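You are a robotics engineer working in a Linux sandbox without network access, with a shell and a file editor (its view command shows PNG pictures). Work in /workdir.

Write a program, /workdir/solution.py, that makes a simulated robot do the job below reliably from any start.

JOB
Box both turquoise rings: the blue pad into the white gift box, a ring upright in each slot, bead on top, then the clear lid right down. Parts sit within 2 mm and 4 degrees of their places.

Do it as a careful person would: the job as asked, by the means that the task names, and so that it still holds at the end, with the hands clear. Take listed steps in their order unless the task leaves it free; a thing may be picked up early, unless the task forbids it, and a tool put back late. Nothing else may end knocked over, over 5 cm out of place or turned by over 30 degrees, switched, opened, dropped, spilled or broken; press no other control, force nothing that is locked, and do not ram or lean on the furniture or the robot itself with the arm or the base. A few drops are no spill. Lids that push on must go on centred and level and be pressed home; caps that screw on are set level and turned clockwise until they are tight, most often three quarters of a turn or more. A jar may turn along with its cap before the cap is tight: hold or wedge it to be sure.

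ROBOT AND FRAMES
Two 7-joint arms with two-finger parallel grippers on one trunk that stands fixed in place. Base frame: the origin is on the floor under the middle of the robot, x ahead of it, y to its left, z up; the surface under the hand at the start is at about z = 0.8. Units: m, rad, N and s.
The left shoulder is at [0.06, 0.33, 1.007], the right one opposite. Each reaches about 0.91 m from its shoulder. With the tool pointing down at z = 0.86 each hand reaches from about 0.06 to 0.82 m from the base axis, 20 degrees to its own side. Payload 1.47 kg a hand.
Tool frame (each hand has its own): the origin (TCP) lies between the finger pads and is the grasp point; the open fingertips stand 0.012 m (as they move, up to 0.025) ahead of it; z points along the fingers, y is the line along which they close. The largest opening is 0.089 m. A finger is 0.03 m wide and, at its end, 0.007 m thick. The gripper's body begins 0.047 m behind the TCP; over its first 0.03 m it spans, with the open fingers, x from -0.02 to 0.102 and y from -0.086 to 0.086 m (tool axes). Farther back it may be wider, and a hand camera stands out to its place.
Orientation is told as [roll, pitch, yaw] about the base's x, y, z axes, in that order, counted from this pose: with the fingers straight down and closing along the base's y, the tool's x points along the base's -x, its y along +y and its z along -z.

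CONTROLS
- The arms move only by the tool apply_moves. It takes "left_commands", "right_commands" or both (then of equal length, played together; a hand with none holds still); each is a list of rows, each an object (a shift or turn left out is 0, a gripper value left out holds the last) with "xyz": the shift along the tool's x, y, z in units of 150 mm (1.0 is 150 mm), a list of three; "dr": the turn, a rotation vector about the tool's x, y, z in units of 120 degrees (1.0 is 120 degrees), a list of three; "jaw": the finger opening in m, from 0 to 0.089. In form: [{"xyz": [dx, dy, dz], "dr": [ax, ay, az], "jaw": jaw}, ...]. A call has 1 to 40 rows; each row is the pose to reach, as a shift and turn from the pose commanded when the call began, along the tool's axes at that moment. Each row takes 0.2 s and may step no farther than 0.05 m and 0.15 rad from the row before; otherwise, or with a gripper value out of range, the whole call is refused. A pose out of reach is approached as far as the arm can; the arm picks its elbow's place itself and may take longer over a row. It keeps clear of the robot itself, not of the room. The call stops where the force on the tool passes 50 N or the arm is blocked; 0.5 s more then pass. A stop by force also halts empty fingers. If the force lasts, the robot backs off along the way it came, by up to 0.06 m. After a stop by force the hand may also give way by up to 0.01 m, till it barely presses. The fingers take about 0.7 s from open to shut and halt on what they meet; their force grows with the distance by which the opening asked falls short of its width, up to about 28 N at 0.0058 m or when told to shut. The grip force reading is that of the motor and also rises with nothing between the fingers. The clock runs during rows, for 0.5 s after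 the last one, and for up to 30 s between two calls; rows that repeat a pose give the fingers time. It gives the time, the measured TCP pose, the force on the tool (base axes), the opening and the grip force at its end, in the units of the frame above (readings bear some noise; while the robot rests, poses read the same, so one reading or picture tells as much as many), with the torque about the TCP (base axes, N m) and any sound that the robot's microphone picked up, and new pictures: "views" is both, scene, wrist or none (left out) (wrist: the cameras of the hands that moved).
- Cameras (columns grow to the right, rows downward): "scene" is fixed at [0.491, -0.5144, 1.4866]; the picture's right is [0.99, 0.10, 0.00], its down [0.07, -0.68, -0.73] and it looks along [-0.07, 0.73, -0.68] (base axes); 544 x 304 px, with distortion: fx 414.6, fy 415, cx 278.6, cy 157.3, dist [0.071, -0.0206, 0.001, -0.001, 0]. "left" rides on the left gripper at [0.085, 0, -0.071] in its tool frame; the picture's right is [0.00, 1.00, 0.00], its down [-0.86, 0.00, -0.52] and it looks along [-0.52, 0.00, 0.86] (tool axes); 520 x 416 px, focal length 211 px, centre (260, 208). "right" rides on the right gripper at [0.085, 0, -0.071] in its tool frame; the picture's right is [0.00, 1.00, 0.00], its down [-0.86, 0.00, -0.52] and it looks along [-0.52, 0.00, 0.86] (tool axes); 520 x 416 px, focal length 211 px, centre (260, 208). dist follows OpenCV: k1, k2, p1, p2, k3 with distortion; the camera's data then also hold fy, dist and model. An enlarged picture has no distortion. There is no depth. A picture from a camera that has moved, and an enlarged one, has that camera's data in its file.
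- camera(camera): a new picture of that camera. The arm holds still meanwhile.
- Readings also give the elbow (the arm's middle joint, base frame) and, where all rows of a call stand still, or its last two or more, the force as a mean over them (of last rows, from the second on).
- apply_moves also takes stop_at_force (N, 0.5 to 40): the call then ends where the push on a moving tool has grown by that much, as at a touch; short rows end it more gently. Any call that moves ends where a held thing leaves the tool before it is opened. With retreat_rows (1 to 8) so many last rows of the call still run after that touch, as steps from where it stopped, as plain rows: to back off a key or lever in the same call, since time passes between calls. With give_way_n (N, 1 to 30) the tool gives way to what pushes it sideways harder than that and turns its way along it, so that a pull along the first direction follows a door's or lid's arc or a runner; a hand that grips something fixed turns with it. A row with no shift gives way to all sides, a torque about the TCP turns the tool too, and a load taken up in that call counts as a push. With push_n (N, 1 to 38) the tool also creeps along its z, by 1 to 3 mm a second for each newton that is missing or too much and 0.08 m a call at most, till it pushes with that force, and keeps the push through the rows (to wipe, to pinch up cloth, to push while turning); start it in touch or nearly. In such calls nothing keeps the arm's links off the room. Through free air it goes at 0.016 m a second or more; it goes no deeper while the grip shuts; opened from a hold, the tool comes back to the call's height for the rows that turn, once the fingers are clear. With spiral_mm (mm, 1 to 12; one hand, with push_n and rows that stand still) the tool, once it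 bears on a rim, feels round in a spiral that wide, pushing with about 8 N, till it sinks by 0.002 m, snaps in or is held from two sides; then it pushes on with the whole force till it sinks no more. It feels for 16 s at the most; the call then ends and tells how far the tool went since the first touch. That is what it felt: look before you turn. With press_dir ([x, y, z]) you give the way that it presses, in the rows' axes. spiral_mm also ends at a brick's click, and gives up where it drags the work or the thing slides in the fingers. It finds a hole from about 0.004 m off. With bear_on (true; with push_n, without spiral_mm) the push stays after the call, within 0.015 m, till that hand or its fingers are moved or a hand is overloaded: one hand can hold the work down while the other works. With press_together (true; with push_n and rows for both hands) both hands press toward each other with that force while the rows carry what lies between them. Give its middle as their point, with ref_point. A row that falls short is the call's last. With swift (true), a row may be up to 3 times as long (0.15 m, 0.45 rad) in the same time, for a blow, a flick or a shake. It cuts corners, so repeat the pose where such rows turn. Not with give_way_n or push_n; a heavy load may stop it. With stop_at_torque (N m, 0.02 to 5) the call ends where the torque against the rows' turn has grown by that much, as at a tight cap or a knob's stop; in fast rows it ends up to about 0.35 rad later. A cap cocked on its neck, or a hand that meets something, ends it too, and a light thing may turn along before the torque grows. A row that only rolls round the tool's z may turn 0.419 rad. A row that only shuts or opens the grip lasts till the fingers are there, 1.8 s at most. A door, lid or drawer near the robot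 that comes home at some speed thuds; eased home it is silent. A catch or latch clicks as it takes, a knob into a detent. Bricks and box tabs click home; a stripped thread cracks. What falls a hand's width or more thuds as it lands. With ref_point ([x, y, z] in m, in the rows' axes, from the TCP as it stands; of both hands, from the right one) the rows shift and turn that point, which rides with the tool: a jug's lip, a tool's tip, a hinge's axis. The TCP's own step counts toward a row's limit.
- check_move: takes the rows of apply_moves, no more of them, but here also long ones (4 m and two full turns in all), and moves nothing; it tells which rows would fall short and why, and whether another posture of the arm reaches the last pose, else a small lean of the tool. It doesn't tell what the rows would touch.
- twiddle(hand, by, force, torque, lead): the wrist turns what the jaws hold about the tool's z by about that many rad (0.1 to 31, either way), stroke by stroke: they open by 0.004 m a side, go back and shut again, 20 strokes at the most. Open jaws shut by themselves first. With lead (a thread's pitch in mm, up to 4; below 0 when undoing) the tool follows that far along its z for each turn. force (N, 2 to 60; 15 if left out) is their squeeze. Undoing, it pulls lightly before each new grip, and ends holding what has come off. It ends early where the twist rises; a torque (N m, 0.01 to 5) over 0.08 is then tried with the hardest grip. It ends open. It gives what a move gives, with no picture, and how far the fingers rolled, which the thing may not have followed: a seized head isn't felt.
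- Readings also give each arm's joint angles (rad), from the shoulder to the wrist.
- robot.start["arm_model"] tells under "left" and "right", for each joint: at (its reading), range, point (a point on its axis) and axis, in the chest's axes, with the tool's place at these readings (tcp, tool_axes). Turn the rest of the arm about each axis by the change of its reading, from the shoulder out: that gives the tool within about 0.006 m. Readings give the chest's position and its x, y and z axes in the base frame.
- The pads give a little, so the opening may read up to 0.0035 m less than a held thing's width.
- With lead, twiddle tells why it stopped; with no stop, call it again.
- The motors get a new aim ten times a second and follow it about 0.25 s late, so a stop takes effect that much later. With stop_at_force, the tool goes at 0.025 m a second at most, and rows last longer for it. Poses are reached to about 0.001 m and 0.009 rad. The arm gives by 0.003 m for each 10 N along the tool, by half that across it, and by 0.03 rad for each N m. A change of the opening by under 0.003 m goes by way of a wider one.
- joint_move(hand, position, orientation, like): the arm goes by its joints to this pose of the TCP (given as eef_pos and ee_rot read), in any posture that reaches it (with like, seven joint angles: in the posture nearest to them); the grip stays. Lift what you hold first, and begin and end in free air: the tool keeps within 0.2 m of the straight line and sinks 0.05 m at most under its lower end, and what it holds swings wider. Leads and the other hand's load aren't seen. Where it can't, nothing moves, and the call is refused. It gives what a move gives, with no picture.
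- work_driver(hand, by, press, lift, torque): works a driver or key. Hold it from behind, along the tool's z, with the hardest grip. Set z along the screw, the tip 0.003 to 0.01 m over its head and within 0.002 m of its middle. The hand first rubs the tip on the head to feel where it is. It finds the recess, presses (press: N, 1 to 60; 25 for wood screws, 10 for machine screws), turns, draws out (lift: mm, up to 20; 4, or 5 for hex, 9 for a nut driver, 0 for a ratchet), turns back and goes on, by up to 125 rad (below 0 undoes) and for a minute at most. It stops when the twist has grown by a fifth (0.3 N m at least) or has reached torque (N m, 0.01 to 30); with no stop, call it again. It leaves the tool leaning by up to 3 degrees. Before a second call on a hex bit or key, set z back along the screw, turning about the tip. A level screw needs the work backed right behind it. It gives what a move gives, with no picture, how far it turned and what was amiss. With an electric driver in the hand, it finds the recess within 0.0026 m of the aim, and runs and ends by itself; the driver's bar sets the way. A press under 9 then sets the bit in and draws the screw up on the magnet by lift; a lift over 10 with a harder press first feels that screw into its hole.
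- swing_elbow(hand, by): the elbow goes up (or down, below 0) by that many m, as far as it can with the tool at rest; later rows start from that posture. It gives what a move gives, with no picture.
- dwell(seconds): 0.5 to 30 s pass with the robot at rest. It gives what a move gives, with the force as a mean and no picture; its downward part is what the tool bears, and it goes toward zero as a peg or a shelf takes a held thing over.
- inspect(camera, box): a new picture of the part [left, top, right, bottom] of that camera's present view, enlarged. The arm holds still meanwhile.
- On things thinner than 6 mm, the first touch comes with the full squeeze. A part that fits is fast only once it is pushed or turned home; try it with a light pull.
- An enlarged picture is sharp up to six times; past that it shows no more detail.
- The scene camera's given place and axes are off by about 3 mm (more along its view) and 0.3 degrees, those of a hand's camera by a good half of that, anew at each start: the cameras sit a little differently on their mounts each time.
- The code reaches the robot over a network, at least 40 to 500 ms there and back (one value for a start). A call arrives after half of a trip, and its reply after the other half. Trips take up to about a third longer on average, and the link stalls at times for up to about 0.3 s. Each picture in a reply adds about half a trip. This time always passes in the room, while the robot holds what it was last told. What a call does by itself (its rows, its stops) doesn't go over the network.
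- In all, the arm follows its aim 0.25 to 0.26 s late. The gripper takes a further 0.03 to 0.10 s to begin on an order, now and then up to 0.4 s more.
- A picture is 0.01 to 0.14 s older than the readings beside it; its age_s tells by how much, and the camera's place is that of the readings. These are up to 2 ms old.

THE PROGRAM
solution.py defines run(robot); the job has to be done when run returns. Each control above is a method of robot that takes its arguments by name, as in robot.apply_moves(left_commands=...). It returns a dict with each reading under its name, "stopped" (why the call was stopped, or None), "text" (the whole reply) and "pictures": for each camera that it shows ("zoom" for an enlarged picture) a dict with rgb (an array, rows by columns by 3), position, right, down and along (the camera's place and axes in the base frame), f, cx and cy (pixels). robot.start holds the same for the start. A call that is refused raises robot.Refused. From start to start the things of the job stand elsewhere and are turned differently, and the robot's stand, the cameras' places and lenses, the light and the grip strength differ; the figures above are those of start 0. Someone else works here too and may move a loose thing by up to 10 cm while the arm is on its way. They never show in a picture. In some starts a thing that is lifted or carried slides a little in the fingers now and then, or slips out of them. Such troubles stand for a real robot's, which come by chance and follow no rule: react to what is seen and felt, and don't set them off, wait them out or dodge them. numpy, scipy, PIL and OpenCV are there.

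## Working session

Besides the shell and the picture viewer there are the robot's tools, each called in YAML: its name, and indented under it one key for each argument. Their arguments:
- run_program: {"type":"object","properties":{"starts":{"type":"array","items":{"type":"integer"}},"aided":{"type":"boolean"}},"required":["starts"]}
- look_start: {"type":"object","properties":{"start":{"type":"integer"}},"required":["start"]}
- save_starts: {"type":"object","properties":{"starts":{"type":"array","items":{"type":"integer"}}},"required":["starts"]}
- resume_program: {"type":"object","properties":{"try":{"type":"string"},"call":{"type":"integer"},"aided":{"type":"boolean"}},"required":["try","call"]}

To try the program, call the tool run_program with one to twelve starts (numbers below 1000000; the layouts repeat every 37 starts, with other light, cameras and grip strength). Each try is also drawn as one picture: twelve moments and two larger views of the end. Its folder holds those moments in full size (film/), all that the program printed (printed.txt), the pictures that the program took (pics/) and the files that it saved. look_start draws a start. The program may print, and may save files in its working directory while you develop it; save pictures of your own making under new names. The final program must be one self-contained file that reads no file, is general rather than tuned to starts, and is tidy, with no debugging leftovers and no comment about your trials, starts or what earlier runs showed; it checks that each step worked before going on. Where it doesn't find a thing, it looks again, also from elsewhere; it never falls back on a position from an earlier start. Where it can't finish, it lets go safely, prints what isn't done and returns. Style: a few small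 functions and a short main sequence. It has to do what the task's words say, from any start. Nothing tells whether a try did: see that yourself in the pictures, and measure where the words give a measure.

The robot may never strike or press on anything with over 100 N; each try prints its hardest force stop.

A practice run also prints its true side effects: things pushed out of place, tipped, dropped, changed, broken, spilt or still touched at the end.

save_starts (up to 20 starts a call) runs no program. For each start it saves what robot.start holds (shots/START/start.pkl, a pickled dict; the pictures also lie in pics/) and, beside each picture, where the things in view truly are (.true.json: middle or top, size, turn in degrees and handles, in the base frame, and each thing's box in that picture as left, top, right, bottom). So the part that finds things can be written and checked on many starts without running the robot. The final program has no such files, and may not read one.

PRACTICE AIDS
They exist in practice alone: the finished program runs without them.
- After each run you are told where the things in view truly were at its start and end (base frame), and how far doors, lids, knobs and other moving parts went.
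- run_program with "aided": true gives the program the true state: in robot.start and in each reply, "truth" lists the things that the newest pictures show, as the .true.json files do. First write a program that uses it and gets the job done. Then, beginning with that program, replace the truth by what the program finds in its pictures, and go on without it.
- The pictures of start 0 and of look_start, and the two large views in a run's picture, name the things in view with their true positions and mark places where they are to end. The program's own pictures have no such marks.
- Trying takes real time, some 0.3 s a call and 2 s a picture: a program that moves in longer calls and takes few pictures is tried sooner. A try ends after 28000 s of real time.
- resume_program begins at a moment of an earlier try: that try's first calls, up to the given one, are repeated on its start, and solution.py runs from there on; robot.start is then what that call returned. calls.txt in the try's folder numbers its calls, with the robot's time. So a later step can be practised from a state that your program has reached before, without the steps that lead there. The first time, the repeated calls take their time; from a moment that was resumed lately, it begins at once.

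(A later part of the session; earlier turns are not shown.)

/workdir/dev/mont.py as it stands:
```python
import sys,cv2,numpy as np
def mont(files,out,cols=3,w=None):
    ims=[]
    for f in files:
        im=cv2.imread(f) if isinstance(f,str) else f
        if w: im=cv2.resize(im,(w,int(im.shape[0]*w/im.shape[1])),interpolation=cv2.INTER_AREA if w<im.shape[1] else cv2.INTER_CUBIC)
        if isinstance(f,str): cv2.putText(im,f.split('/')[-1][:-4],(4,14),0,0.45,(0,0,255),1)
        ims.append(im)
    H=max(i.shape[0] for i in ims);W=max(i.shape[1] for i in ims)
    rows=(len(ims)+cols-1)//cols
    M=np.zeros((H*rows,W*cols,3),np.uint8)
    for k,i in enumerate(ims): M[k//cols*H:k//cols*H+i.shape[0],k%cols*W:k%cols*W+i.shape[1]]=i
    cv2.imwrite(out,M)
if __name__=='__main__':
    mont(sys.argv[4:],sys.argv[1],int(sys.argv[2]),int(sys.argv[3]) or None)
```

```bash
cd /workdir && cat src/e_plan.py src/f_steps.py; cat dev/trace.py dev/dbg.py build.sh
```

```text
# ---------------------------------------------------------------- grasps and routes

Grasp = namedtuple("Grasp", "hold width cost")    # hold: the tool's pose in the part's frame
Seat = namedtuple("Seat", "host pose depth drop")    # goes in by depth, is let go at drop above
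Route = namedtuple("Route", "cost arm grasp opening seat")


def grasps_at(height, faces, width, leans, bites, cost=0.0):
    """Grasps of a point on a part's z axis; a bite is (depth, offset sideways, cost)."""
    return [Grasp(shift(z=height) @ turn(z=face) @ turn(y=lean) @ DOWN
                  @ shift(x=aside, z=depth - fingertip(width)), width, cost + extra)
            for face, lean, (depth, aside, extra) in product(faces, leans, bites)]


def clearance(tool, opening, points):
    """The distance from the fingers to the nearest of these points; below 0 inside."""
    local = moved(inv(tool), points[norm(points - tool[:3, 3], axis=1) < 85])
    return min(np.maximum(low - local, local - high).max(1).min(initial=20)
               for low, high in finger_solids(opening))


def ring_grasps():
    """The bead is taken by its sides, or else by its ends where the band stays free."""
    sides = grasps_at(RING.bead[2], (0, 180), 11, range(-50, 51, 5),
                      [(5, 0, 0), (5, 9, 3), (5, -9, 3)])
    bites = [(4.5, 0, 0), (3.5, 0, 3)] + [(depth, side * aside, cost) for side in (1, -1) for
                                          depth, aside, cost in [(4.5, 8, 1), (4, 11, 3), (3.4, 12, 5), (3, 12.5, 9)]]
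    ends = grasps_at(RING.bead[2], (90, 270), 15, range(-110, 111, 5), bites, 12)
    band = np.vstack([RING.band(60)[0] * 1.06 + [0, y, 0] for y in (-1.5, 1.5)])
    return sides + [grasp for grasp in ends if clearance(grasp.hold, 15.4, band) > 0]


SQUARE = (0, 90, 180, 270)
GRASPS = {
    PAD: grasps_at(PAD.height, SQUARE, 45, range(-24, 25, 4), [(8, 0, 0), (5.5, 0, 4)]),
    LID: grasps_at(LID.height, SQUARE, 58, range(-24, 25, 4), [(15, 0, 0), (8, 0, 4)]),
    RING: ring_grasps(),
}


def strain(arm, tool):
    """How awkward a tool pose is for an arm; endless where it is out of range."""
    _, twist, lean = arm.angles(tool)
    stretch = max(arm.stretch(tool), arm.stretch(shift(z=45) @ tool))
    if stretch > STRETCH or not 5 < twist < 290:
        return np.inf
    return 0.2 * norm(lean) + 0.3 * max(0, stretch - STRETCH + 30) + 0.015 * abs(twist - 100)


def room(tool, width, points, spares):
    """The cost of the tightness round a grasp, and the finger opening that suits it."""
    if lowest(tool, BODY) < CLEAR - 8 or lowest(tool, finger_corners(width)) < TABLE + 0.1:
        return np.inf, None
    options = [(3 * max(0, 3 - free) + 2 * max(0, 8 - spare), width + spare) for spare in spares
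               for free in [clearance(tool, width + spare, points)] if free > 0.8 - 2 * (spare < 4)]
    return min(options, default=(np.inf, None))


def obstacles(bench, part):
    return np.vstack([moved(other.pose, other.shape.skin) for other in bench.others(part)])


def place_of(seat):
    """Where a part is let go, in the base frame."""
    return shift(z=max(seat.drop, 0)) @ (levelled(seat.host.pose) if seat.host else np.eye(4)) @ seat.pose


def routes(bench, part, seats):
    """The ways to take a part to one of these seats, cheapest first."""
    points, found = obstacles(bench, part), []
    for grasp in GRASPS[part.shape]:
        tool = part.pose @ grasp.hold
        tight, opening = room(tool, grasp.width, points, (12, 8, 5))
        for arm, seat in product(bench.arms, seats if opening else []):
            goal = place_of(seat) @ grasp.hold
            cost = grasp.cost + tight + strain(arm, tool) + strain(arm, goal)
            if cost < np.inf:
                cost += room(goal, grasp.width, points, (8, 3.5))[0]
                found.append(Route(cost, arm, grasp, opening, seat))
    return sorted((route for route in found if route.cost < np.inf), key=lambda route: route.cost)


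def slots(bench, ring, host, offset):
    """The seats in the slots of the pad or the holder that no other ring takes."""
    other = bench.rings[ring is bench.rings[0]]
    height = host.shape.height - SLOT_DEPTH + 9.9
    seats = [Seat(host, shift(y=y, z=height) @ turn(z=yaw), SLOT_DEPTH, -1.5)
             for y in (offset, -offset) for yaw in (0, 180)]
    return [seat for seat in seats
            if other.pose is None or norm(other.middle - place_of(seat)[:3, 3]) > 14]


def free_spots(bench, part):
    """Seats on bare table amid the parts, where both arms reach; a ring keeps its tilt."""
    points = obstacles(bench, part)
    x, y, _ = np.median([other.middle for other in bench.others(part)], axis=0)
    spots = np.array(list(product(np.arange(-60, 91, 15) + min(x, 580), np.arange(-120, 121, 15) + y)))
    rooms = np.array([norm(points[:, :2] - spot, axis=1).min() for spot in spots])
    fares = np.minimum(rooms, part.shape.radius + 35) - 0.1 * norm(spots - (540, 0), axis=1)
    spot, pose = spots[fares.argmax()], np.eye(4)
    if part.shape is RING:
        lying = shift(z=3.5) @ turn(z=-90) @ turn(x=81 * np.sign(part.pose[2, 1]))
        pose = lying if tilt(part.pose) > 55 else shift(z=9.8)
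    return [Seat(None, shift(*spot, TABLE) @ turn(z=yaw) @ pose, 0, -1.5) for yaw in range(0, 360, 90)]


def choose(bench, part, seats):
    """The cheapest route that the arm can follow: to a seat, or else to a place to regrasp."""
    stops = [free_spots(bench, part)]
    if part.shape is RING and bench.holder.pose is not None:
        stops.insert(0, [seat for seat in slots(bench, part, bench.holder, HOLDER_SLOT)
                         if norm(part.middle - place_of(seat)[:3, 3]) > 14])
    for choices in [seats] + stops:
        refused = []
        for route in routes(bench, part, choices):
            arm, ends = route.arm, [pose @ route.grasp.hold for pose in (part.pose, place_of(route.seat))]
            if any(other is arm and all(gap(a, b)[1] < 4 for a, b in zip(ends, poses))
                   for other, poses in refused):
                continue
            if bench.use(arm).reaches([shift(z=z) @ end for end in ends for z in (45, 0, 45)]):
                return route
            refused.append((arm, ends))
            if len(refused) > 20:
                break
    raise Trouble(f"no way to take hold of the {part.name}")


# ---------------------------------------------------------------- taking and placing

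def check_place(bench, arm, part):
    """A last look from above the grasp: someone may have moved the part."""
    view, before = arm.look(part.middle, part.shape.radius + 8), part.pose
    if part.shape is RING:
        fit = refine(RING, part.pose, [view], (0.6, 0.6, 0.6, 0.3, 0.3, 0.3), bench.covers(part))
    else:
        fit = fit_block(part.shape, part.pose, [view], bench.covers(part))
    distance, angle = gap(before, fit.pose)
    if fit.quality < GOOD or distance > 5 or angle > 6:
        raise Trouble(f"the {part.name} is not where it was")
    part.pose = fit.pose


def take(bench, part, route):
    arm, grasp = route.arm, route.grasp
    arm.travel(part.pose @ grasp.hold, WIDE)
    check_place(bench, arm, part)
    goal = part.pose @ grasp.hold
    arm.move(arm.above(goal), route.opening)
    if arm.feel(shift(z=3) @ goal, step=2.5) > 2:
        raise Trouble(f"the fingers met something over the {part.name}")
    arm.settle(shift(z=3) @ goal, 0.5)
    if arm.feel(shift(z=-0.5) @ goal, 2.5) > 2:
        raise Trouble(f"the fingers did not get round the {part.name}")
    arm.grip(grasp.width - 5)
    if not -3.8 < arm.opening - grasp.width < 2:
        raise Trouble(f"the fingers did not close on the {part.name}")
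    held = inv(grasp.hold)
    held[::2, 3] = (inv(arm.pose) @ part.pose)[::2, 3]
    arm.load = (part, held)


def check_load(bench, arm):
    """Measure how the part sits in the fingers now."""
    part, held = arm.load
    part.pose = arm.pose @ held
    view = arm.look(part.middle, part.shape.radius + 6)
    fit = refine(part.shape, part.pose, [view], (0.5,) * 6)
    if fit.quality < 0.75:
        starts = scattered(part.shape, part.pose, 20, 4, 6)
        fit = best([fit] + [refine(part.shape, start, [view], (3,) * 6) for start in starts])
    if fit.quality < 0.5:
        raise Trouble(f"the {part.name} has slipped")
    part.pose, arm.load = fit.pose, (part, inv(arm.pose) @ fit.pose)


def check_host(bench, arm, host):
    """Measure the part that takes the load; follow it, with what is in it, if it was moved."""
    before = host.pose
    if not bench.refit(host, [arm.look(host.middle, host.shape.radius + 8)]):
        riders = [part for part in bench.others(arm.load[0])
                  if norm(part.middle[:2] - before[:2, 3]) < 28]
        poses = [part.pose for part in riders]
        for part in riders:
            part.pose = None
        found = bench.seek_block(host, arm, arm.look(), before[2, 3])
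        for part, pose in zip(riders, poses):
            part.pose = None if found is None else found @ inv(before) @ pose
        if found is None:
            raise Trouble(f"the {host.name} is not where it was")
    return gap(before, host.pose)[0] < 4 and gap(before, host.pose)[1] < 5


def insert(arm, seat):
    """Lower the load into its seat; tells whether it went in."""
    goal = place_of(seat) @ inv(arm.load[1])
    rim = shift(z=seat.depth - max(seat.drop, 0) + 1.8) @ goal
    arm.move(arm.above(goal))
    if arm.feel(rim, step=2.5) > 1.8:
        return False
    arm.settle(rim, 0.35)
    return arm.feel(shift(z=min(seat.drop, 0) - 0.5) @ goal) < 2 - min(seat.drop, 0)


def release(bench, arm, width):
    part, held = arm.load
    part.pose, arm.load = arm.pose @ held, None
    arm.grip(room(arm.pose, width, obstacles(bench, part), (8, 3.5))[1] or width + 3.5)
    arm.move(arm.above(arm.aim), step=6)


def transfer(bench, part, seats):
    """Take a part to one of its seats, or a step toward that."""
    route = choose(bench, part, seats)
    arm, seat = route.arm, route.seat
    take(bench, part, route)
    for _ in range(6):
        arm.travel(place_of(seat) @ inv(arm.load[1]))
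        check_load(bench, arm)
        if (seat.host is None or check_host(bench, arm, seat.host)) and insert(arm, seat):
            if part is bench.lid:
                arm.feel(shift(z=-5) @ arm.aim, 8)
            return release(bench, arm, route.grasp.width)
    raise Trouble(f"the {part.name} would not go into its place")


# ---------------------------------------------------------------- the job

def seats_of(bench, part):
    box = bench.box
    if part is bench.lid:
        return [Seat(box, shift(z=BOX_SHOULDER) @ turn(z=yaw), BOX_RIM - BOX_SHOULDER, -1.5)
                for yaw in SQUARE]
    if part is bench.pad:
        return [Seat(box, shift(z=BOX_FLOOR) @ turn(z=yaw), BOX_RIM - BOX_FLOOR, 7) for yaw in SQUARE]
    return slots(bench, part, bench.pad, PAD_SLOT)


def seated(bench, part):
    """Whether a part was last seen in one of its seats; a ring is judged by its bead."""
    point = RING.bead if part.shape is RING else np.zeros(3)
    for seat in seats_of(bench, part):
        step = inv(levelled(seat.host.pose) @ seat.pose) @ part.pose
        if np.abs(moved(step, point) - point).max() < 1.5 and norm(turn_of(step)) < 3.5:
            return True
    return False


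def put_in(bench, part, host):
    for _ in range(5):
        if seated(bench, part):
            return
        transfer(bench, part, seats_of(bench, part))
        if not bench.examine(part, host if gap(part.pose, host.pose)[0] < 40 else None):
            raise Trouble(f"the {part.name} is not where it was put")
    raise Trouble(f"the {part.name} does not sit right")


def recover(bench):
    for arm in bench.arms:
        if arm.load:
            arm.feel(shift(z=-60) @ arm.aim)
            arm.load = None
        arm.grip(arm.opening + 6)
        arm.travel(arm.aim)
    for part in bench.parts:
        part.pose = None


def run(robot):
    bench = Bench(robot)
    for _ in range(4):
        try:
            bench.survey()
            put_in(bench, bench.pad, bench.box)
            for ring in bench.rings:
                put_in(bench, ring, bench.pad)
            put_in(bench, bench.lid, bench.box)
            print("done")
            break
        except Trouble as trouble:
            print("trouble:", trouble)
            recover(bench)
    for arm in bench.arms:
        arm.travel(arm.rest)


# ---- development tracing
import time as _time
_T=[0.0]
def _log(*a): print(f'[{_T[0]:.0f}]',*a,flush=True)
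def _wrap(owner,name,after):
    f=owner[name] if isinstance(owner,dict) else getattr(owner,name)
    def g(*a,**k):
        t=_time.process_time(); r=f(*a,**k); after(r,_time.process_time()-t,*a,**k); return r
    if isinstance(owner,dict): owner[name]=g
    else: setattr(owner,name,g)
G=globals(); NAMES={PAD:'pad',BOX:'box',LID:'lid',HOLDER:'holder',RING:'ring'}
_last=[None]; _LOG=[]
def _read(r,dt,arm,reply): _T[0]=reply.get('t',_T[0])
_wrap(Arm,'read',_read)
_wrap(Arm,'look',lambda r,dt,*a,**k:_last.__setitem__(0,r))
_wrap(Arm,'calibrate',lambda r,dt,arm:_log('cal',arm.side,arm.calibrated,arm.mount[:3,3]))
def _play(r,dt,arm,poses,jaw=None,**o):
    if r and 'stop_at_force' not in o: _log('  STOP',r,arm.opening,desc(arm.pose@DOWN))
_wrap(Arm,'play',_play)
_wrap(Arm,'feel',lambda r,dt,arm,goal,*a,**k:_log('   feel',(arm.pose-goal)[:3,3],'F',arm.force,'stop' if arm.aim is arm.pose else ''))
_wrap(Arm,'settle',lambda r,dt,arm,goal,*a,**k:_log('   settle',(arm.pose-goal)[:3,3],round(gap(arm.pose,goal)[1],2)))
_wrap(Arm,'reaches',lambda r,dt,arm,p:r or _log('  unreachable',arm.side,[np.r_[arm.angles(q)[1],norm(arm.angles(q)[2]),arm.stretch(q)].round() for q in p[1::3]]))
def _fb(r,dt,shape,guess,views,covers,*a):
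    _log('  fit',NAMES[shape],desc(r.pose),'q',round(r.quality,2),len(views),f'{dt:.1f}s'); show(NAMES[shape],views[-1],shape,r.pose,covers)
_wrap(G,'fit_block',_fb)
def _fr(r,dt,views,near,taken,covers):
    _log('  fit ring',r.pose is not None and desc(r.pose),r.pose is not None and moved(r.pose,RING.bead),'q',round(r.quality,2),f'{dt:.1f}s')
    for v in views: show('ring',v,RING,r.pose if r.pose is not None else shift(*near),covers)
_wrap(G,'fit_ring',_fr)
def _ch(r,dt,bench,part,seats):
    ends=[p@r.grasp.hold for p in(part.pose,place_of(r.seat))]
    _log('ROUTE',part.name,r.arm.side,'to',r.seat.host and r.seat.host.name,'cost',round(r.cost,1),'w',r.grasp.width,'gc',r.grasp.cost,'open',r.opening,[np.r_[r.arm.angles(q)[1],norm(r.arm.angles(q)[2]),r.arm.stretch(q)].round() for q in ends],f'{dt:.1f}s')
_wrap(G,'choose',_ch)
def _cp(r,dt,bench,arm,part):
    if part.shape is RING: show('hover',_last[0],RING,part.pose)
_wrap(G,'check_place',_cp)
_wrap(G,'take',lambda r,dt,bench,part,route:_log(' took',part.name,route.arm.opening))
_cl=check_load
def check_load(bench,arm):
    part,held=arm.load
    try: _cl(bench,arm)
    finally:
        q=refine(part.shape,part.pose,[_last[0]],(.01,)*6).quality
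        _log('  in hand',rel(arm.load[1]@inv(held)@shift(z=24)@shift(z=-24))if 0 else rel(inv(held)@arm.load[1]),'q',round(q,2),'open',arm.opening); show('held',_last[0],part.shape,part.pose)
def _se(r,dt,bench,part):
    p=RING.bead if part.shape is RING else np.zeros(3)
    st=min([inv(levelled(s.host.pose)@s.pose)@part.pose for s in seats_of(bench,part)],key=lambda s:norm(s[:3,3])+norm(turn_of(s)))
    if norm(st[:3,3])<25: _log('SEATED' if r else 'NOT SEATED',part.name,moved(st,p)-p,turn_of(st))
_wrap(G,'seated',_se)


# ---- development helpers
import pickle
np.set_printoptions(precision=2,suppress=True,linewidth=170)
def desc(T): return f'{T[:3,3]} yaw {heading(T):.1f} tilt {tilt(T):.1f}'
def rel(T): return f'{T[:3,3]} {turn_of(T)}'
def overlay(view,shape,pose,covers=(),im=None,col=(0,0,255)):
    if im is None: im=np.ascontiguousarray(np.clip(view.rgb,0,255).astype(np.uint8)[:,:,::-1])
    for cue,loc,d in shape.outline(moved(inv(pose),view.eye),view):
        if not len(loc): continue
        P=moved(pose,loc); P=P[view.shows(P,view.covers+list(covers))]
        for p in view.project(P): cv2.circle(im,tuple(np.round(p*16).astype(int)),16,col,-1,cv2.LINE_AA,4)
    return im
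_n=[0]
def show(tag,view,shape,pose,covers=()):
    _n[0]+=1; cv2.imwrite(f'ov{_n[0]:03d}_{tag}.jpg',overlay(view,shape,pose,covers))
def truth_of(r,name):
    return [shift(t['centre'][0]*1000,t['centre'][1]*1000,800)@turn(z=t['yaw']) for t in r['truth'] if t['name']==name]
#!/bin/sh
cd /workdir
cat src/*.py > solution.py
[ "$1" = final ] || cat dev/dbg.py dev/trace.py $1 >> solution.py
python3 -c "import solution" && wc -l solution.py
```

```bash
cd /workdir && head -c 9000 runs/013_start0/printed.txt; ls runs/013_start0 | head -50
```

```text
[8] cal right True [ 82.61  -0.44 -67.42]
[10]   fit pad [649.15 195.31 800.21] yaw -151.1 tilt 0.2 q 0.85 1 0.5s
[10]   fit holder [469.82  82.73 800.3 ] yaw 90.1 tilt 0.0 q 0.97 1 0.9s
[10]   fit box [604.59  82.95 800.3 ] yaw 157.3 tilt 0.0 q 0.91 1 0.8s
[10]   fit lid [647.75 -21.76 800.62] yaw 7.2 tilt 0.4 q 0.96 1 0.0s
[27] cal left True [ 85.64  -0.8  -69.59]
[34]   fit ring False False q 0.0 0.0s
[38]   fit ring False False q 0.0 0.0s
[38]   fit ring False False q 0.0 0.0s
[45]   fit ring [480.97   7.13 809.66] yaw 129.2 tilt 0.0 [480.97   7.13 822.46] q 0.96 1.4s
[54]   fit ring False False q 0.0 0.0s
[58]   fit ring False False q 0.0 0.0s
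[58]   fit ring False False q 0.0 0.0s
[68]   fit ring [509.15 -80.42 809.68] yaw 34.6 tilt 0.0 [509.15 -80.42 822.48] q 0.9 1.5s
[75] ROUTE pad left to box cost 0.6 w 45 gc 0.0 open 53 [array([132.,   0., 532.]), array([ 92.,   0., 529.])] 1.7s
[79]   fit pad [649.06 195.32 799.16] yaw -151.0 tilt 0.2 q 0.83 1 0.7s
[85]    feel [-0.24 -0.21 -0.48] F [ 0.3 -0.3  0.3] 
[85]    settle [-0.24 -0.21 -0.48] 0.24
[87]    feel [-0.04 -0.31  0.12] F [ 0.3 -0.4 -1. ] 
[89]  took pad 44.6
[93]   in hand [ 0.01 -0.36  0.09] [-0.15  0.03  0.05] q 0.77 open 44.6
[93]   fit box [604.55  82.87 800.28] yaw 157.2 tilt 0.0 q 0.99 1 0.1s
[98]    feel [ 0.31 -0.64 -0.93] F [-0.2 -0.2 -0.2] 
[110]    settle [ 0.31 -0.24  0.07] 0.26
[113]    feel [ 0.31  0.06 -0.03] F [ 0.6  0.2 -0.5] 
[122]   fit box [604.81  82.63 800.26] yaw 157.4 tilt 0.0 q 0.81 2 0.9s
[122]   fit pad [605.09  82.49 803.83] yaw 157.4 tilt 0.2 q 0.93 2 3.5s
[122] SEATED pad [-0.31  0.02 -0.23] [-0.04  0.15  0.  ]
[122] ROUTE first ring left to pad cost 2.2 w 11 gc 0.0 open 19 [array([167.,   0., 462.]), array([181.,   0., 531.])] 11.0s
[145]    feel [ 0.38 -0.45  0.35] F [0.4 0.  0. ] 
[148]    settle [0.28 0.05 0.45] 0.11
[150]    feel [0.18 0.15 0.05] F [ 0.4  0.5 -0.5] 
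[151]  took first ring 10.8
[155]   STOP stopped in row 8 (left hand): the held thing left the tool; the commanded pose is now the measured one 5.8 [607.4  90.5 887.3] yaw 157.3 tilt 0.3
trouble: the left hand was stopped on its way
[164]    feel [-0.3 -0.2 21.8] F [0.1 0.3 0.3] stop
[177]   fit pad [606.67  84.4  801.21] yaw 157.1 tilt 1.2 q 0.77 1 0.6s
[177]   fit holder [469.52  82.91 800.31] yaw 90.1 tilt 0.0 q 0.98 1 0.9s
[177]   fit box [604.24  82.62 800.31] yaw 67.6 tilt 0.0 q 0.71 1 0.6s
[177]   fit lid [647.6  -21.57 800.7 ] yaw 97.3 tilt 0.3 q 0.99 1 0.7s
[195]   fit ring False False q 0.0 0.0s
[199]   fit ring False False q 0.0 0.0s
[199]   fit ring False False q 0.0 0.0s
[213]   fit ring [509.1  -80.23 810.01] yaw 35.0 tilt 0.0 [509.1  -80.23 822.81] q 0.93 1.4s
[252]   fit ring False False q 0.0 0.0s
[259]   fit ring False False q 0.0 0.0s
[259]   fit ring False False q 0.0 0.0s
[265]   fit ring False False q 0.0 0.0s
[269]   fit ring False False q 0.0 0.0s
[269]   fit ring False False q 0.0 0.0s
[296]   fit ring False False q 0.0 0.0s
[300]   fit ring False False q 0.0 0.0s
[300]   fit ring False False q 0.0 0.0s
[306]   fit ring False False q 0.0 0.0s
[310]   fit ring False False q 0.0 0.0s
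[310]   fit ring False False q 0.0 0.0s
[315]   fit ring False False q 0.0 0.0s
[319]   fit ring False False q 0.0 0.0s
[319]   fit ring False False q 0.0 0.0s
[324]   fit ring False False q 0.0 0.0s
[328]   fit ring False False q 0.0 0.0s
[328]   fit ring False False q 0.0 0.0s
[336] NOT SEATED pad [-1.57 -2.57 -2.9 ] [-0.7   0.98 -0.44]
trouble: no way to take hold of the pad
[350]   fit pad [606.81  83.65 801.2 ] yaw 157.2 tilt 1.2 q 0.78 1 0.6s
[350]   fit holder [469.7   82.44 800.31] yaw 90.0 tilt 0.0 q 0.98 1 1.2s
[350]   fit box [615.57 268.71 800.29] yaw 85.8 tilt 0.0 q 0.33 1 0.7s
[350]   fit box [604.39  82.01 800.31] yaw 67.4 tilt 0.0 q 0.72 1 0.7s
[350]   fit lid [647.7  -22.17 800.55] yaw 97.2 tilt 0.3 q 0.97 1 0.7s
[366]   fit ring [509.28 -80.57 809.57] yaw 35.0 tilt 0.0 [509.28 -80.57 822.37] q 0.93 1.4s
[378]   fit ring False False q 0.0 0.0s
[382]   fit ring False False q 0.0 0.0s
[382]   fit ring False False q 0.0 0.0s
[420]   fit ring False False q 0.0 0.0s
[424]   fit ring False False q 0.0 0.0s
[424]   fit ring False False q 0.0 0.0s
[430]   fit ring False False q 0.0 0.0s
[434]   fit ring False False q 0.0 0.0s
[434]   fit ring False False q 0.0 0.0s
[463]   fit ring False False q 0.0 0.0s
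[469]   fit ring False False q 0.0 0.0s
[469]   fit ring False False q 0.0 0.0s
[475]   fit ring False False q 0.0 0.0s
[479]   fit ring False False q 0.0 0.0s
[479]   fit ring False False q 0.0 0.0s
[484]   fit ring False False q 0.0 0.0s
[491]   fit ring False False q 0.0 0.0s
[491]   fit ring False False q 0.0 0.0s
[497]   fit ring False False q 0.0 0.0s
[501]   fit ring False False q 0.0 0.0s
[501]   fit ring False False q 0.0 0.0s
[507]   fit ring False False q 0.0 0.0s
[511]   fit ring False False q 0.0 0.0s
[511]   fit ring False False q 0.0 0.0s
[513] NOT SEATED pad [-1.61 -2.44 -2.9 ] [-0.65  1.06 -0.16]
trouble: no way to take hold of the pad
[528]   fit pad [606.78  84.42 800.87] yaw 157.2 tilt 1.2 q 0.74 1 0.5s
[528]   fit holder [469.58  82.79 800.3 ] yaw 90.1 tilt 0.0 q 0.98 1 0.9s
[528]   fit box [614.85 268.61 800.31] yaw 86.3 tilt 0.0 q 0.35 1 0.7s
[528]   fit box [604.16  82.48 800.31] yaw 157.5 tilt 0.0 q 0.7 1 0.7s
[528]   fit lid [647.73 -21.51 800.3 ] yaw 97.2 tilt 0.3 q 0.97 1 0.7s
[548]   fit ring False False q 0.0 0.0s
[552]   fit ring False False q 0.0 0.0s
[552]   fit ring False False q 0.0 0.0s
[566]   fit ring [509.16 -80.33 809.83] yaw 34.8 tilt 0.0 [509.16 -80.33 822.63] q 0.92 1.4s
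[605]   fit ring False False q 0.0 0.0s
[609]   fit ring False False q 0.0 0.0s
[609]   fit ring False False q 0.0 0.0s
[615]   fit ring False False q 0.0 0.0s
[619]   fit ring False False q 0.0 0.0s
[619]   fit ring False False q 0.0 0.0s
[645] NOT SEATED pad [-1.68 -2.79 -3.23] [-0.7   1.02 -0.29]
trouble: no way to take hold of the pad
calls.txt
film
film.png
ov001_pad.jpg
ov002_holder.jpg
ov003_box.jpg
ov004_lid.jpg
ov005_ring.jpg
ov006_ring.jpg
ov007_ring.jpg
ov008_ring.jpg
ov009_ring.jpg
ov010_ring.jpg
ov011_ring.jpg
ov012_ring.jpg
ov013_ring.jpg
ov014_ring.jpg
ov015_ring.jpg
ov016_ring.jpg
ov017_ring.jpg
ov018_ring.jpg
ov019_ring.jpg
ov020_ring.jpg
ov021_pad.jpg
ov022_held.jpg
ov023_box.jpg
ov024_box.jpg
ov025_pad.jpg
ov026_hover.jpg
ov027_pad.jpg
ov028_holder.jpg
ov029_box.jpg
ov030_lid.jpg
ov031_ring.jpg
ov032_ring.jpg
ov033_ring.jpg
ov034_ring.jpg
ov035_ring.jpg
ov036_ring.jpg
ov037_ring.jpg
ov038_ring.jpg
ov039_ring.jpg
ov040_ring.jpg
ov041_ring.jpg
ov042_ring.jpg
ov043_ring.jpg
ov044_ring.jpg
ov045_ring.jpg
ov046_ring.jpg
ov047_ring.jpg
```

```bash
cd /workdir && grep -n "" runs/013_start0/calls.txt | sed -n 85,125p | cut -c1-260; tail -c 2500 runs/013_start0/printed.txt
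```

```text
85:85 168.3 s apply_moves
86:86 173.0 s apply_moves
87:87 173.9 s apply_moves
88:88 176.7 s apply_moves
89:89 176.9 s camera
90:90 177.9 s inspect
91:91 179.9 s inspect
92:92 182.0 s inspect
93:93 183.9 s inspect
94:94 187.6 s apply_moves
95:95 191.3 s apply_moves
96:96 191.4 s inspect
97:97 195.2 s apply_moves
98:98 195.4 s inspect
99:99 199.2 s apply_moves
100:100 199.4 s inspect
101:101 204.3 s apply_moves
102:102 205.6 s apply_moves
103:103 209.0 s apply_moves
104:104 209.1 s inspect
105:105 212.7 s apply_moves
106:106 212.9 s inspect
107:107 217.6 s apply_moves
108:108 220.5 s apply_moves
109:109 220.6 s camera
110:110 223.7 s apply_moves
111:111 226.9 s apply_moves
112:112 227.1 s camera
113:113 230.4 s apply_moves
114:114 233.8 s apply_moves
115:115 234.0 s camera
116:116 237.4 s apply_moves
117:117 240.9 s apply_moves
118:118 241.1 s camera
119:119 244.7 s apply_moves
120:120 248.1 s apply_moves
121:121 248.3 s inspect
122:122 252.1 s apply_moves
123:123 252.2 s inspect
124:124 257.2 s apply_moves
125:125 259.3 s apply_moves
 -2.57 -2.9 ] [-0.7   0.98 -0.44]
trouble: no way to take hold of the pad
[350]   fit pad [606.81  83.65 801.2 ] yaw 157.2 tilt 1.2 q 0.78 1 0.6s
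[350]   fit holder [469.7   82.44 800.31] yaw 90.0 tilt 0.0 q 0.98 1 1.2s
[350]   fit box [615.57 268.71 800.29] yaw 85.8 tilt 0.0 q 0.33 1 0.7s
[350]   fit box [604.39  82.01 800.31] yaw 67.4 tilt 0.0 q 0.72 1 0.7s
[350]   fit lid [647.7  -22.17 800.55] yaw 97.2 tilt 0.3 q 0.97 1 0.7s
[366]   fit ring [509.28 -80.57 809.57] yaw 35.0 tilt 0.0 [509.28 -80.57 822.37] q 0.93 1.4s
[378]   fit ring False False q 0.0 0.0s
[382]   fit ring False False q 0.0 0.0s
[382]   fit ring False False q 0.0 0.0s
[420]   fit ring False False q 0.0 0.0s
[424]   fit ring False False q 0.0 0.0s
[424]   fit ring False False q 0.0 0.0s
[430]   fit ring False False q 0.0 0.0s
[434]   fit ring False False q 0.0 0.0s
[434]   fit ring False False q 0.0 0.0s
[463]   fit ring False False q 0.0 0.0s
[469]   fit ring False False q 0.0 0.0s
[469]   fit ring False False q 0.0 0.0s
[475]   fit ring False False q 0.0 0.0s
[479]   fit ring False False q 0.0 0.0s
[479]   fit ring False False q 0.0 0.0s
[484]   fit ring False False q 0.0 0.0s
[491]   fit ring False False q 0.0 0.0s
[491]   fit ring False False q 0.0 0.0s
[497]   fit ring False False q 0.0 0.0s
[501]   fit ring False False q 0.0 0.0s
[501]   fit ring False False q 0.0 0.0s
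[507]   fit ring False False q 0.0 0.0s
[511]   fit ring False False q 0.0 0.0s
[511]   fit ring False False q 0.0 0.0s
[513] NOT SEATED pad [-1.61 -2.44 -2.9 ] [-0.65  1.06 -0.16]
trouble: no way to take hold of the pad
[528]   fit pad [606.78  84.42 800.87] yaw 157.2 tilt 1.2 q 0.74 1 0.5s
[528]   fit holder [469.58  82.79 800.3 ] yaw 90.1 tilt 0.0 q 0.98 1 0.9s
[528]   fit box [614.85 268.61 800.31] yaw 86.3 tilt 0.0 q 0.35 1 0.7s
[528]   fit box [604.16  82.48 800.31] yaw 157.5 tilt 0.0 q 0.7 1 0.7s
[528]   fit lid [647.73 -21.51 800.3 ] yaw 97.2 tilt 0.3 q 0.97 1 0.7s
[548]   fit ring False False q 0.0 0.0s
[552]   fit ring False False q 0.0 0.0s
[552]   fit ring False False q 0.0 0.0s
[566]   fit ring [509.16 -80.33 809.83] yaw 34.8 tilt 0.0 [509.16 -80.33 822.63] q 0.92 1.4s
[605]   fit ring False False q 0.0 0.0s
[609]   fit ring False False q 0.0 0.0s
[609]   fit ring False False q 0.0 0.0s
[615]   fit ring False False q 0.0 0.0s
[619]   fit ring False False q 0.0 0.0s
[619]   fit ring False False q 0.0 0.0s
[645] NOT SEATED pad [-1.68 -2.79 -3.23] [-0.7   1.02 -0.29]
trouble: no way to take hold of the pad
```

View /workdir/runs/013_start0/film.png

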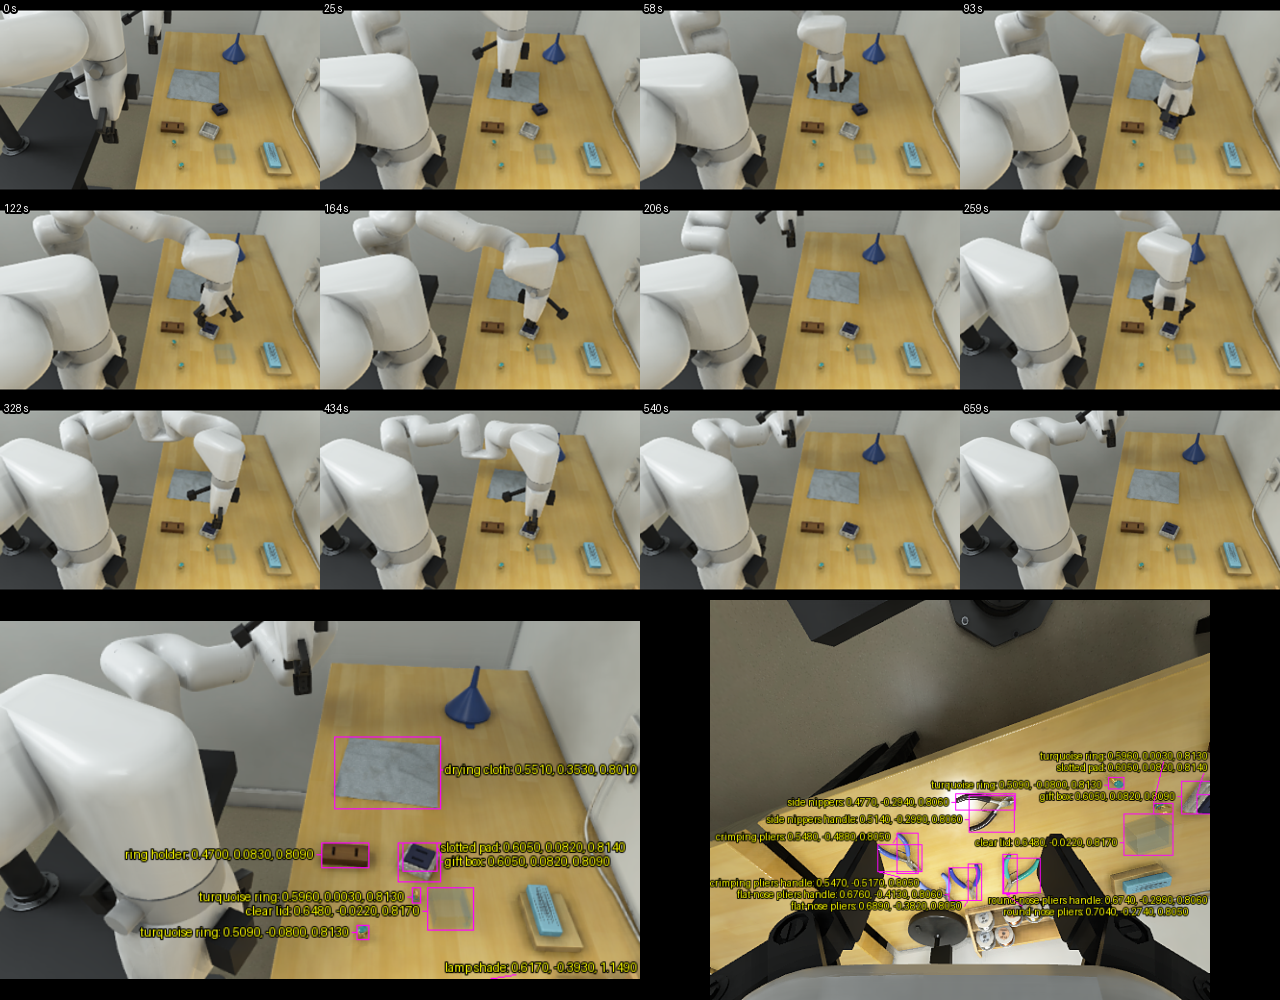

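```bash
cd /workdir && ls runs/013_start0/ov0[2-6]*; python3 dev/mont.py view/a.png 4 400 runs/013_start0/ov026*.jpg runs/013_start0/ov03[1-8]*.jpg runs/013_start0/ov039* runs/013_start0/ov04[0-4]* runs/013_start0/ov00[5]*; sed -n 70,86p runs/013_start0/calls.txt
```

```text
runs/013_start0/ov020_ring.jpg
runs/013_start0/ov021_pad.jpg
runs/013_start0/ov022_held.jpg
runs/013_start0/ov023_box.jpg
runs/013_start0/ov024_box.jpg
runs/013_start0/ov025_pad.jpg
runs/013_start0/ov026_hover.jpg
runs/013_start0/ov027_pad.jpg
runs/013_start0/ov028_holder.jpg
runs/013_start0/ov029_box.jpg
runs/013_start0/ov030_lid.jpg
runs/013_start0/ov031_ring.jpg
runs/013_start0/ov032_ring.jpg
runs/013_start0/ov033_ring.jpg
runs/013_start0/ov034_ring.jpg
runs/013_start0/ov035_ring.jpg
runs/013_start0/ov036_ring.jpg
runs/013_start0/ov037_ring.jpg
runs/013_start0/ov038_ring.jpg
runs/013_start0/ov039_ring.jpg
runs/013_start0/ov040_ring.jpg
runs/013_start0/ov041_ring.jpg
runs/013_start0/ov042_ring.jpg
runs/013_start0/ov043_ring.jpg
runs/013_start0/ov044_ring.jpg
runs/013_start0/ov045_ring.jpg
runs/013_start0/ov046_ring.jpg
runs/013_start0/ov047_ring.jpg
runs/013_start0/ov048_ring.jpg
runs/013_start0/ov049_ring.jpg
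runs/013_start0/ov050_ring.jpg
runs/013_start0/ov051_ring.jpg
runs/013_start0/ov052_ring.jpg
runs/013_start0/ov053_ring.jpg
runs/013_start0/ov054_ring.jpg
runs/013_start0/ov055_ring.jpg
runs/013_start0/ov056_ring.jpg
runs/013_start0/ov057_ring.jpg
runs/013_start0/ov058_ring.jpg
runs/013_start0/ov059_ring.jpg
runs/013_start0/ov060_ring.jpg
runs/013_start0/ov061_ring.jpg
runs/013_start0/ov062_ring.jpg
runs/013_start0/ov063_ring.jpg
runs/013_start0/ov064_ring.jpg
runs/013_start0/ov065_ring.jpg
runs/013_start0/ov066_ring.jpg
runs/013_start0/ov067_ring.jpg
runs/013_start0/ov068_ring.jpg
runs/013_start0/ov069_ring.jpg
70 140.4 s apply_moves
71 140.6 s inspect
72 142.0 s apply_moves
73 145.1 s apply_moves
74 146.6 s apply_moves
75 148.0 s apply_moves
76 149.7 s apply_moves
77 151.2 s apply_moves
78 153.3 s apply_moves
79 155.4 s apply_moves
80 156.7 s apply_moves
81 158.0 s apply_moves
82 163.9 s apply_moves
83 165.4 s apply_moves
84 167.0 s apply_moves
85 168.3 s apply_moves
86 173.0 s apply_moves
```

View /workdir/view/a.png

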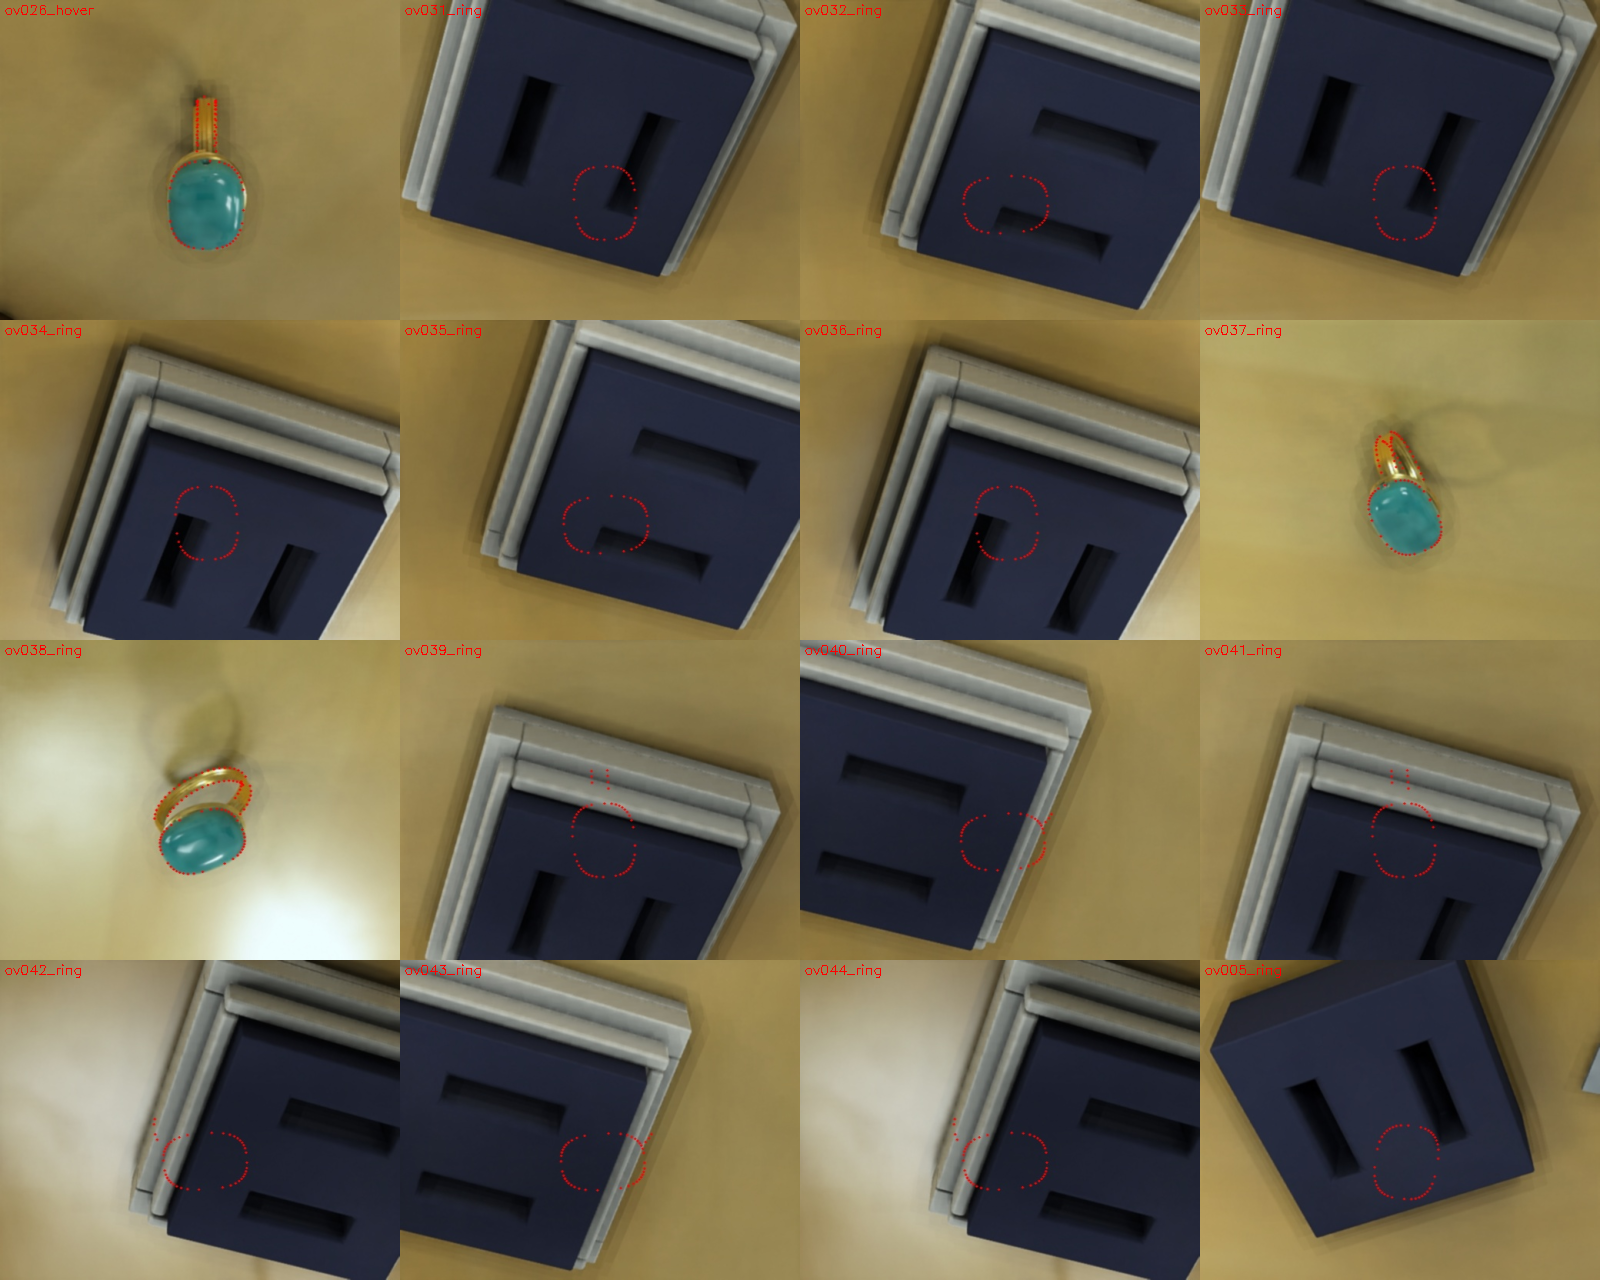

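```bash
cd /workdir && ls runs/013_start0/pics | head -120 | tr '\n' ' '; ls runs/013_start0/film
```

```text
000_left.json 000_left.png 000_right.json 000_right.png 000_scene.json 000_scene.png 005_zoom.json 005_zoom.png 007_zoom.json 007_zoom.png 009_right.json 009_right.png 010_zoom.json 010_zoom.png 011_zoom.json 011_zoom.png 013_zoom.json 013_zoom.png 014_zoom.json 014_zoom.png 019_zoom.json 019_zoom.png 022_zoom.json 022_zoom.png 024_zoom.json 024_zoom.png 027_zoom.json 027_zoom.png 029_zoom.json 029_zoom.png 032_zoom.json 032_zoom.png 034_zoom.json 034_zoom.png 037_zoom.json 037_zoom.png 039_zoom.json 039_zoom.png 042_zoom.json 042_zoom.png 046_zoom.json 046_zoom.png 048_zoom.json 048_zoom.png 053_zoom.json 053_zoom.png 063_zoom.json 063_zoom.png 064_zoom.json 064_zoom.png 082_zoom.json 082_zoom.png 085_zoom.json 085_zoom.png 089_zoom.json 089_zoom.png 111_right.json 111_right.png 112_zoom.json 112_zoom.png 113_zoom.json 113_zoom.png 114_zoom.json 114_zoom.png 115_zoom.json 115_zoom.png 119_zoom.json 119_zoom.png 122_zoom.json 122_zoom.png 124_zoom.json 124_zoom.png 129_zoom.json 129_zoom.png 131_zoom.json 131_zoom.png 135_left.json 135_left.png 138_right.json 138_right.png 142_left.json 142_left.png 145_right.json 145_right.png 149_zoom.json 149_zoom.png 151_zoom.json 151_zoom.png 155_zoom.json 155_zoom.png 157_zoom.json 157_zoom.png 159_zoom.json 159_zoom.png 161_zoom.json 161_zoom.png 163_left.json 163_left.png 168_right.json 168_right.png 173_zoom.json 173_zoom.png 175_zoom.json 175_zoom.png 177_zoom.json 177_zoom.png 179_zoom.json 179_zoom.png 181_zoom.json 181_zoom.png 184_zoom.json 184_zoom.png 186_zoom.json 186_zoom.png 188_zoom.json 188_zoom.png 190_zoom.json 190_zoom.png 192_zoom.json 192_zoom.png 00_0s.png
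01_25s.png
02_58s.png
03_93s.png
04_122s.png
05_164s.png
06_206s.png
07_259s.png
08_328s.png
09_434s.png
10_540s.png
11_659s.png
```

```bash
cd /workdir && python3 dev/mont.py view/a.png 2 800 runs/013_start0/pics/111_right.png runs/013_start0/pics/135_left.png runs/013_start0/pics/138_right.png runs/013_start0/pics/115_zoom.png
```

```text
(no output)
```

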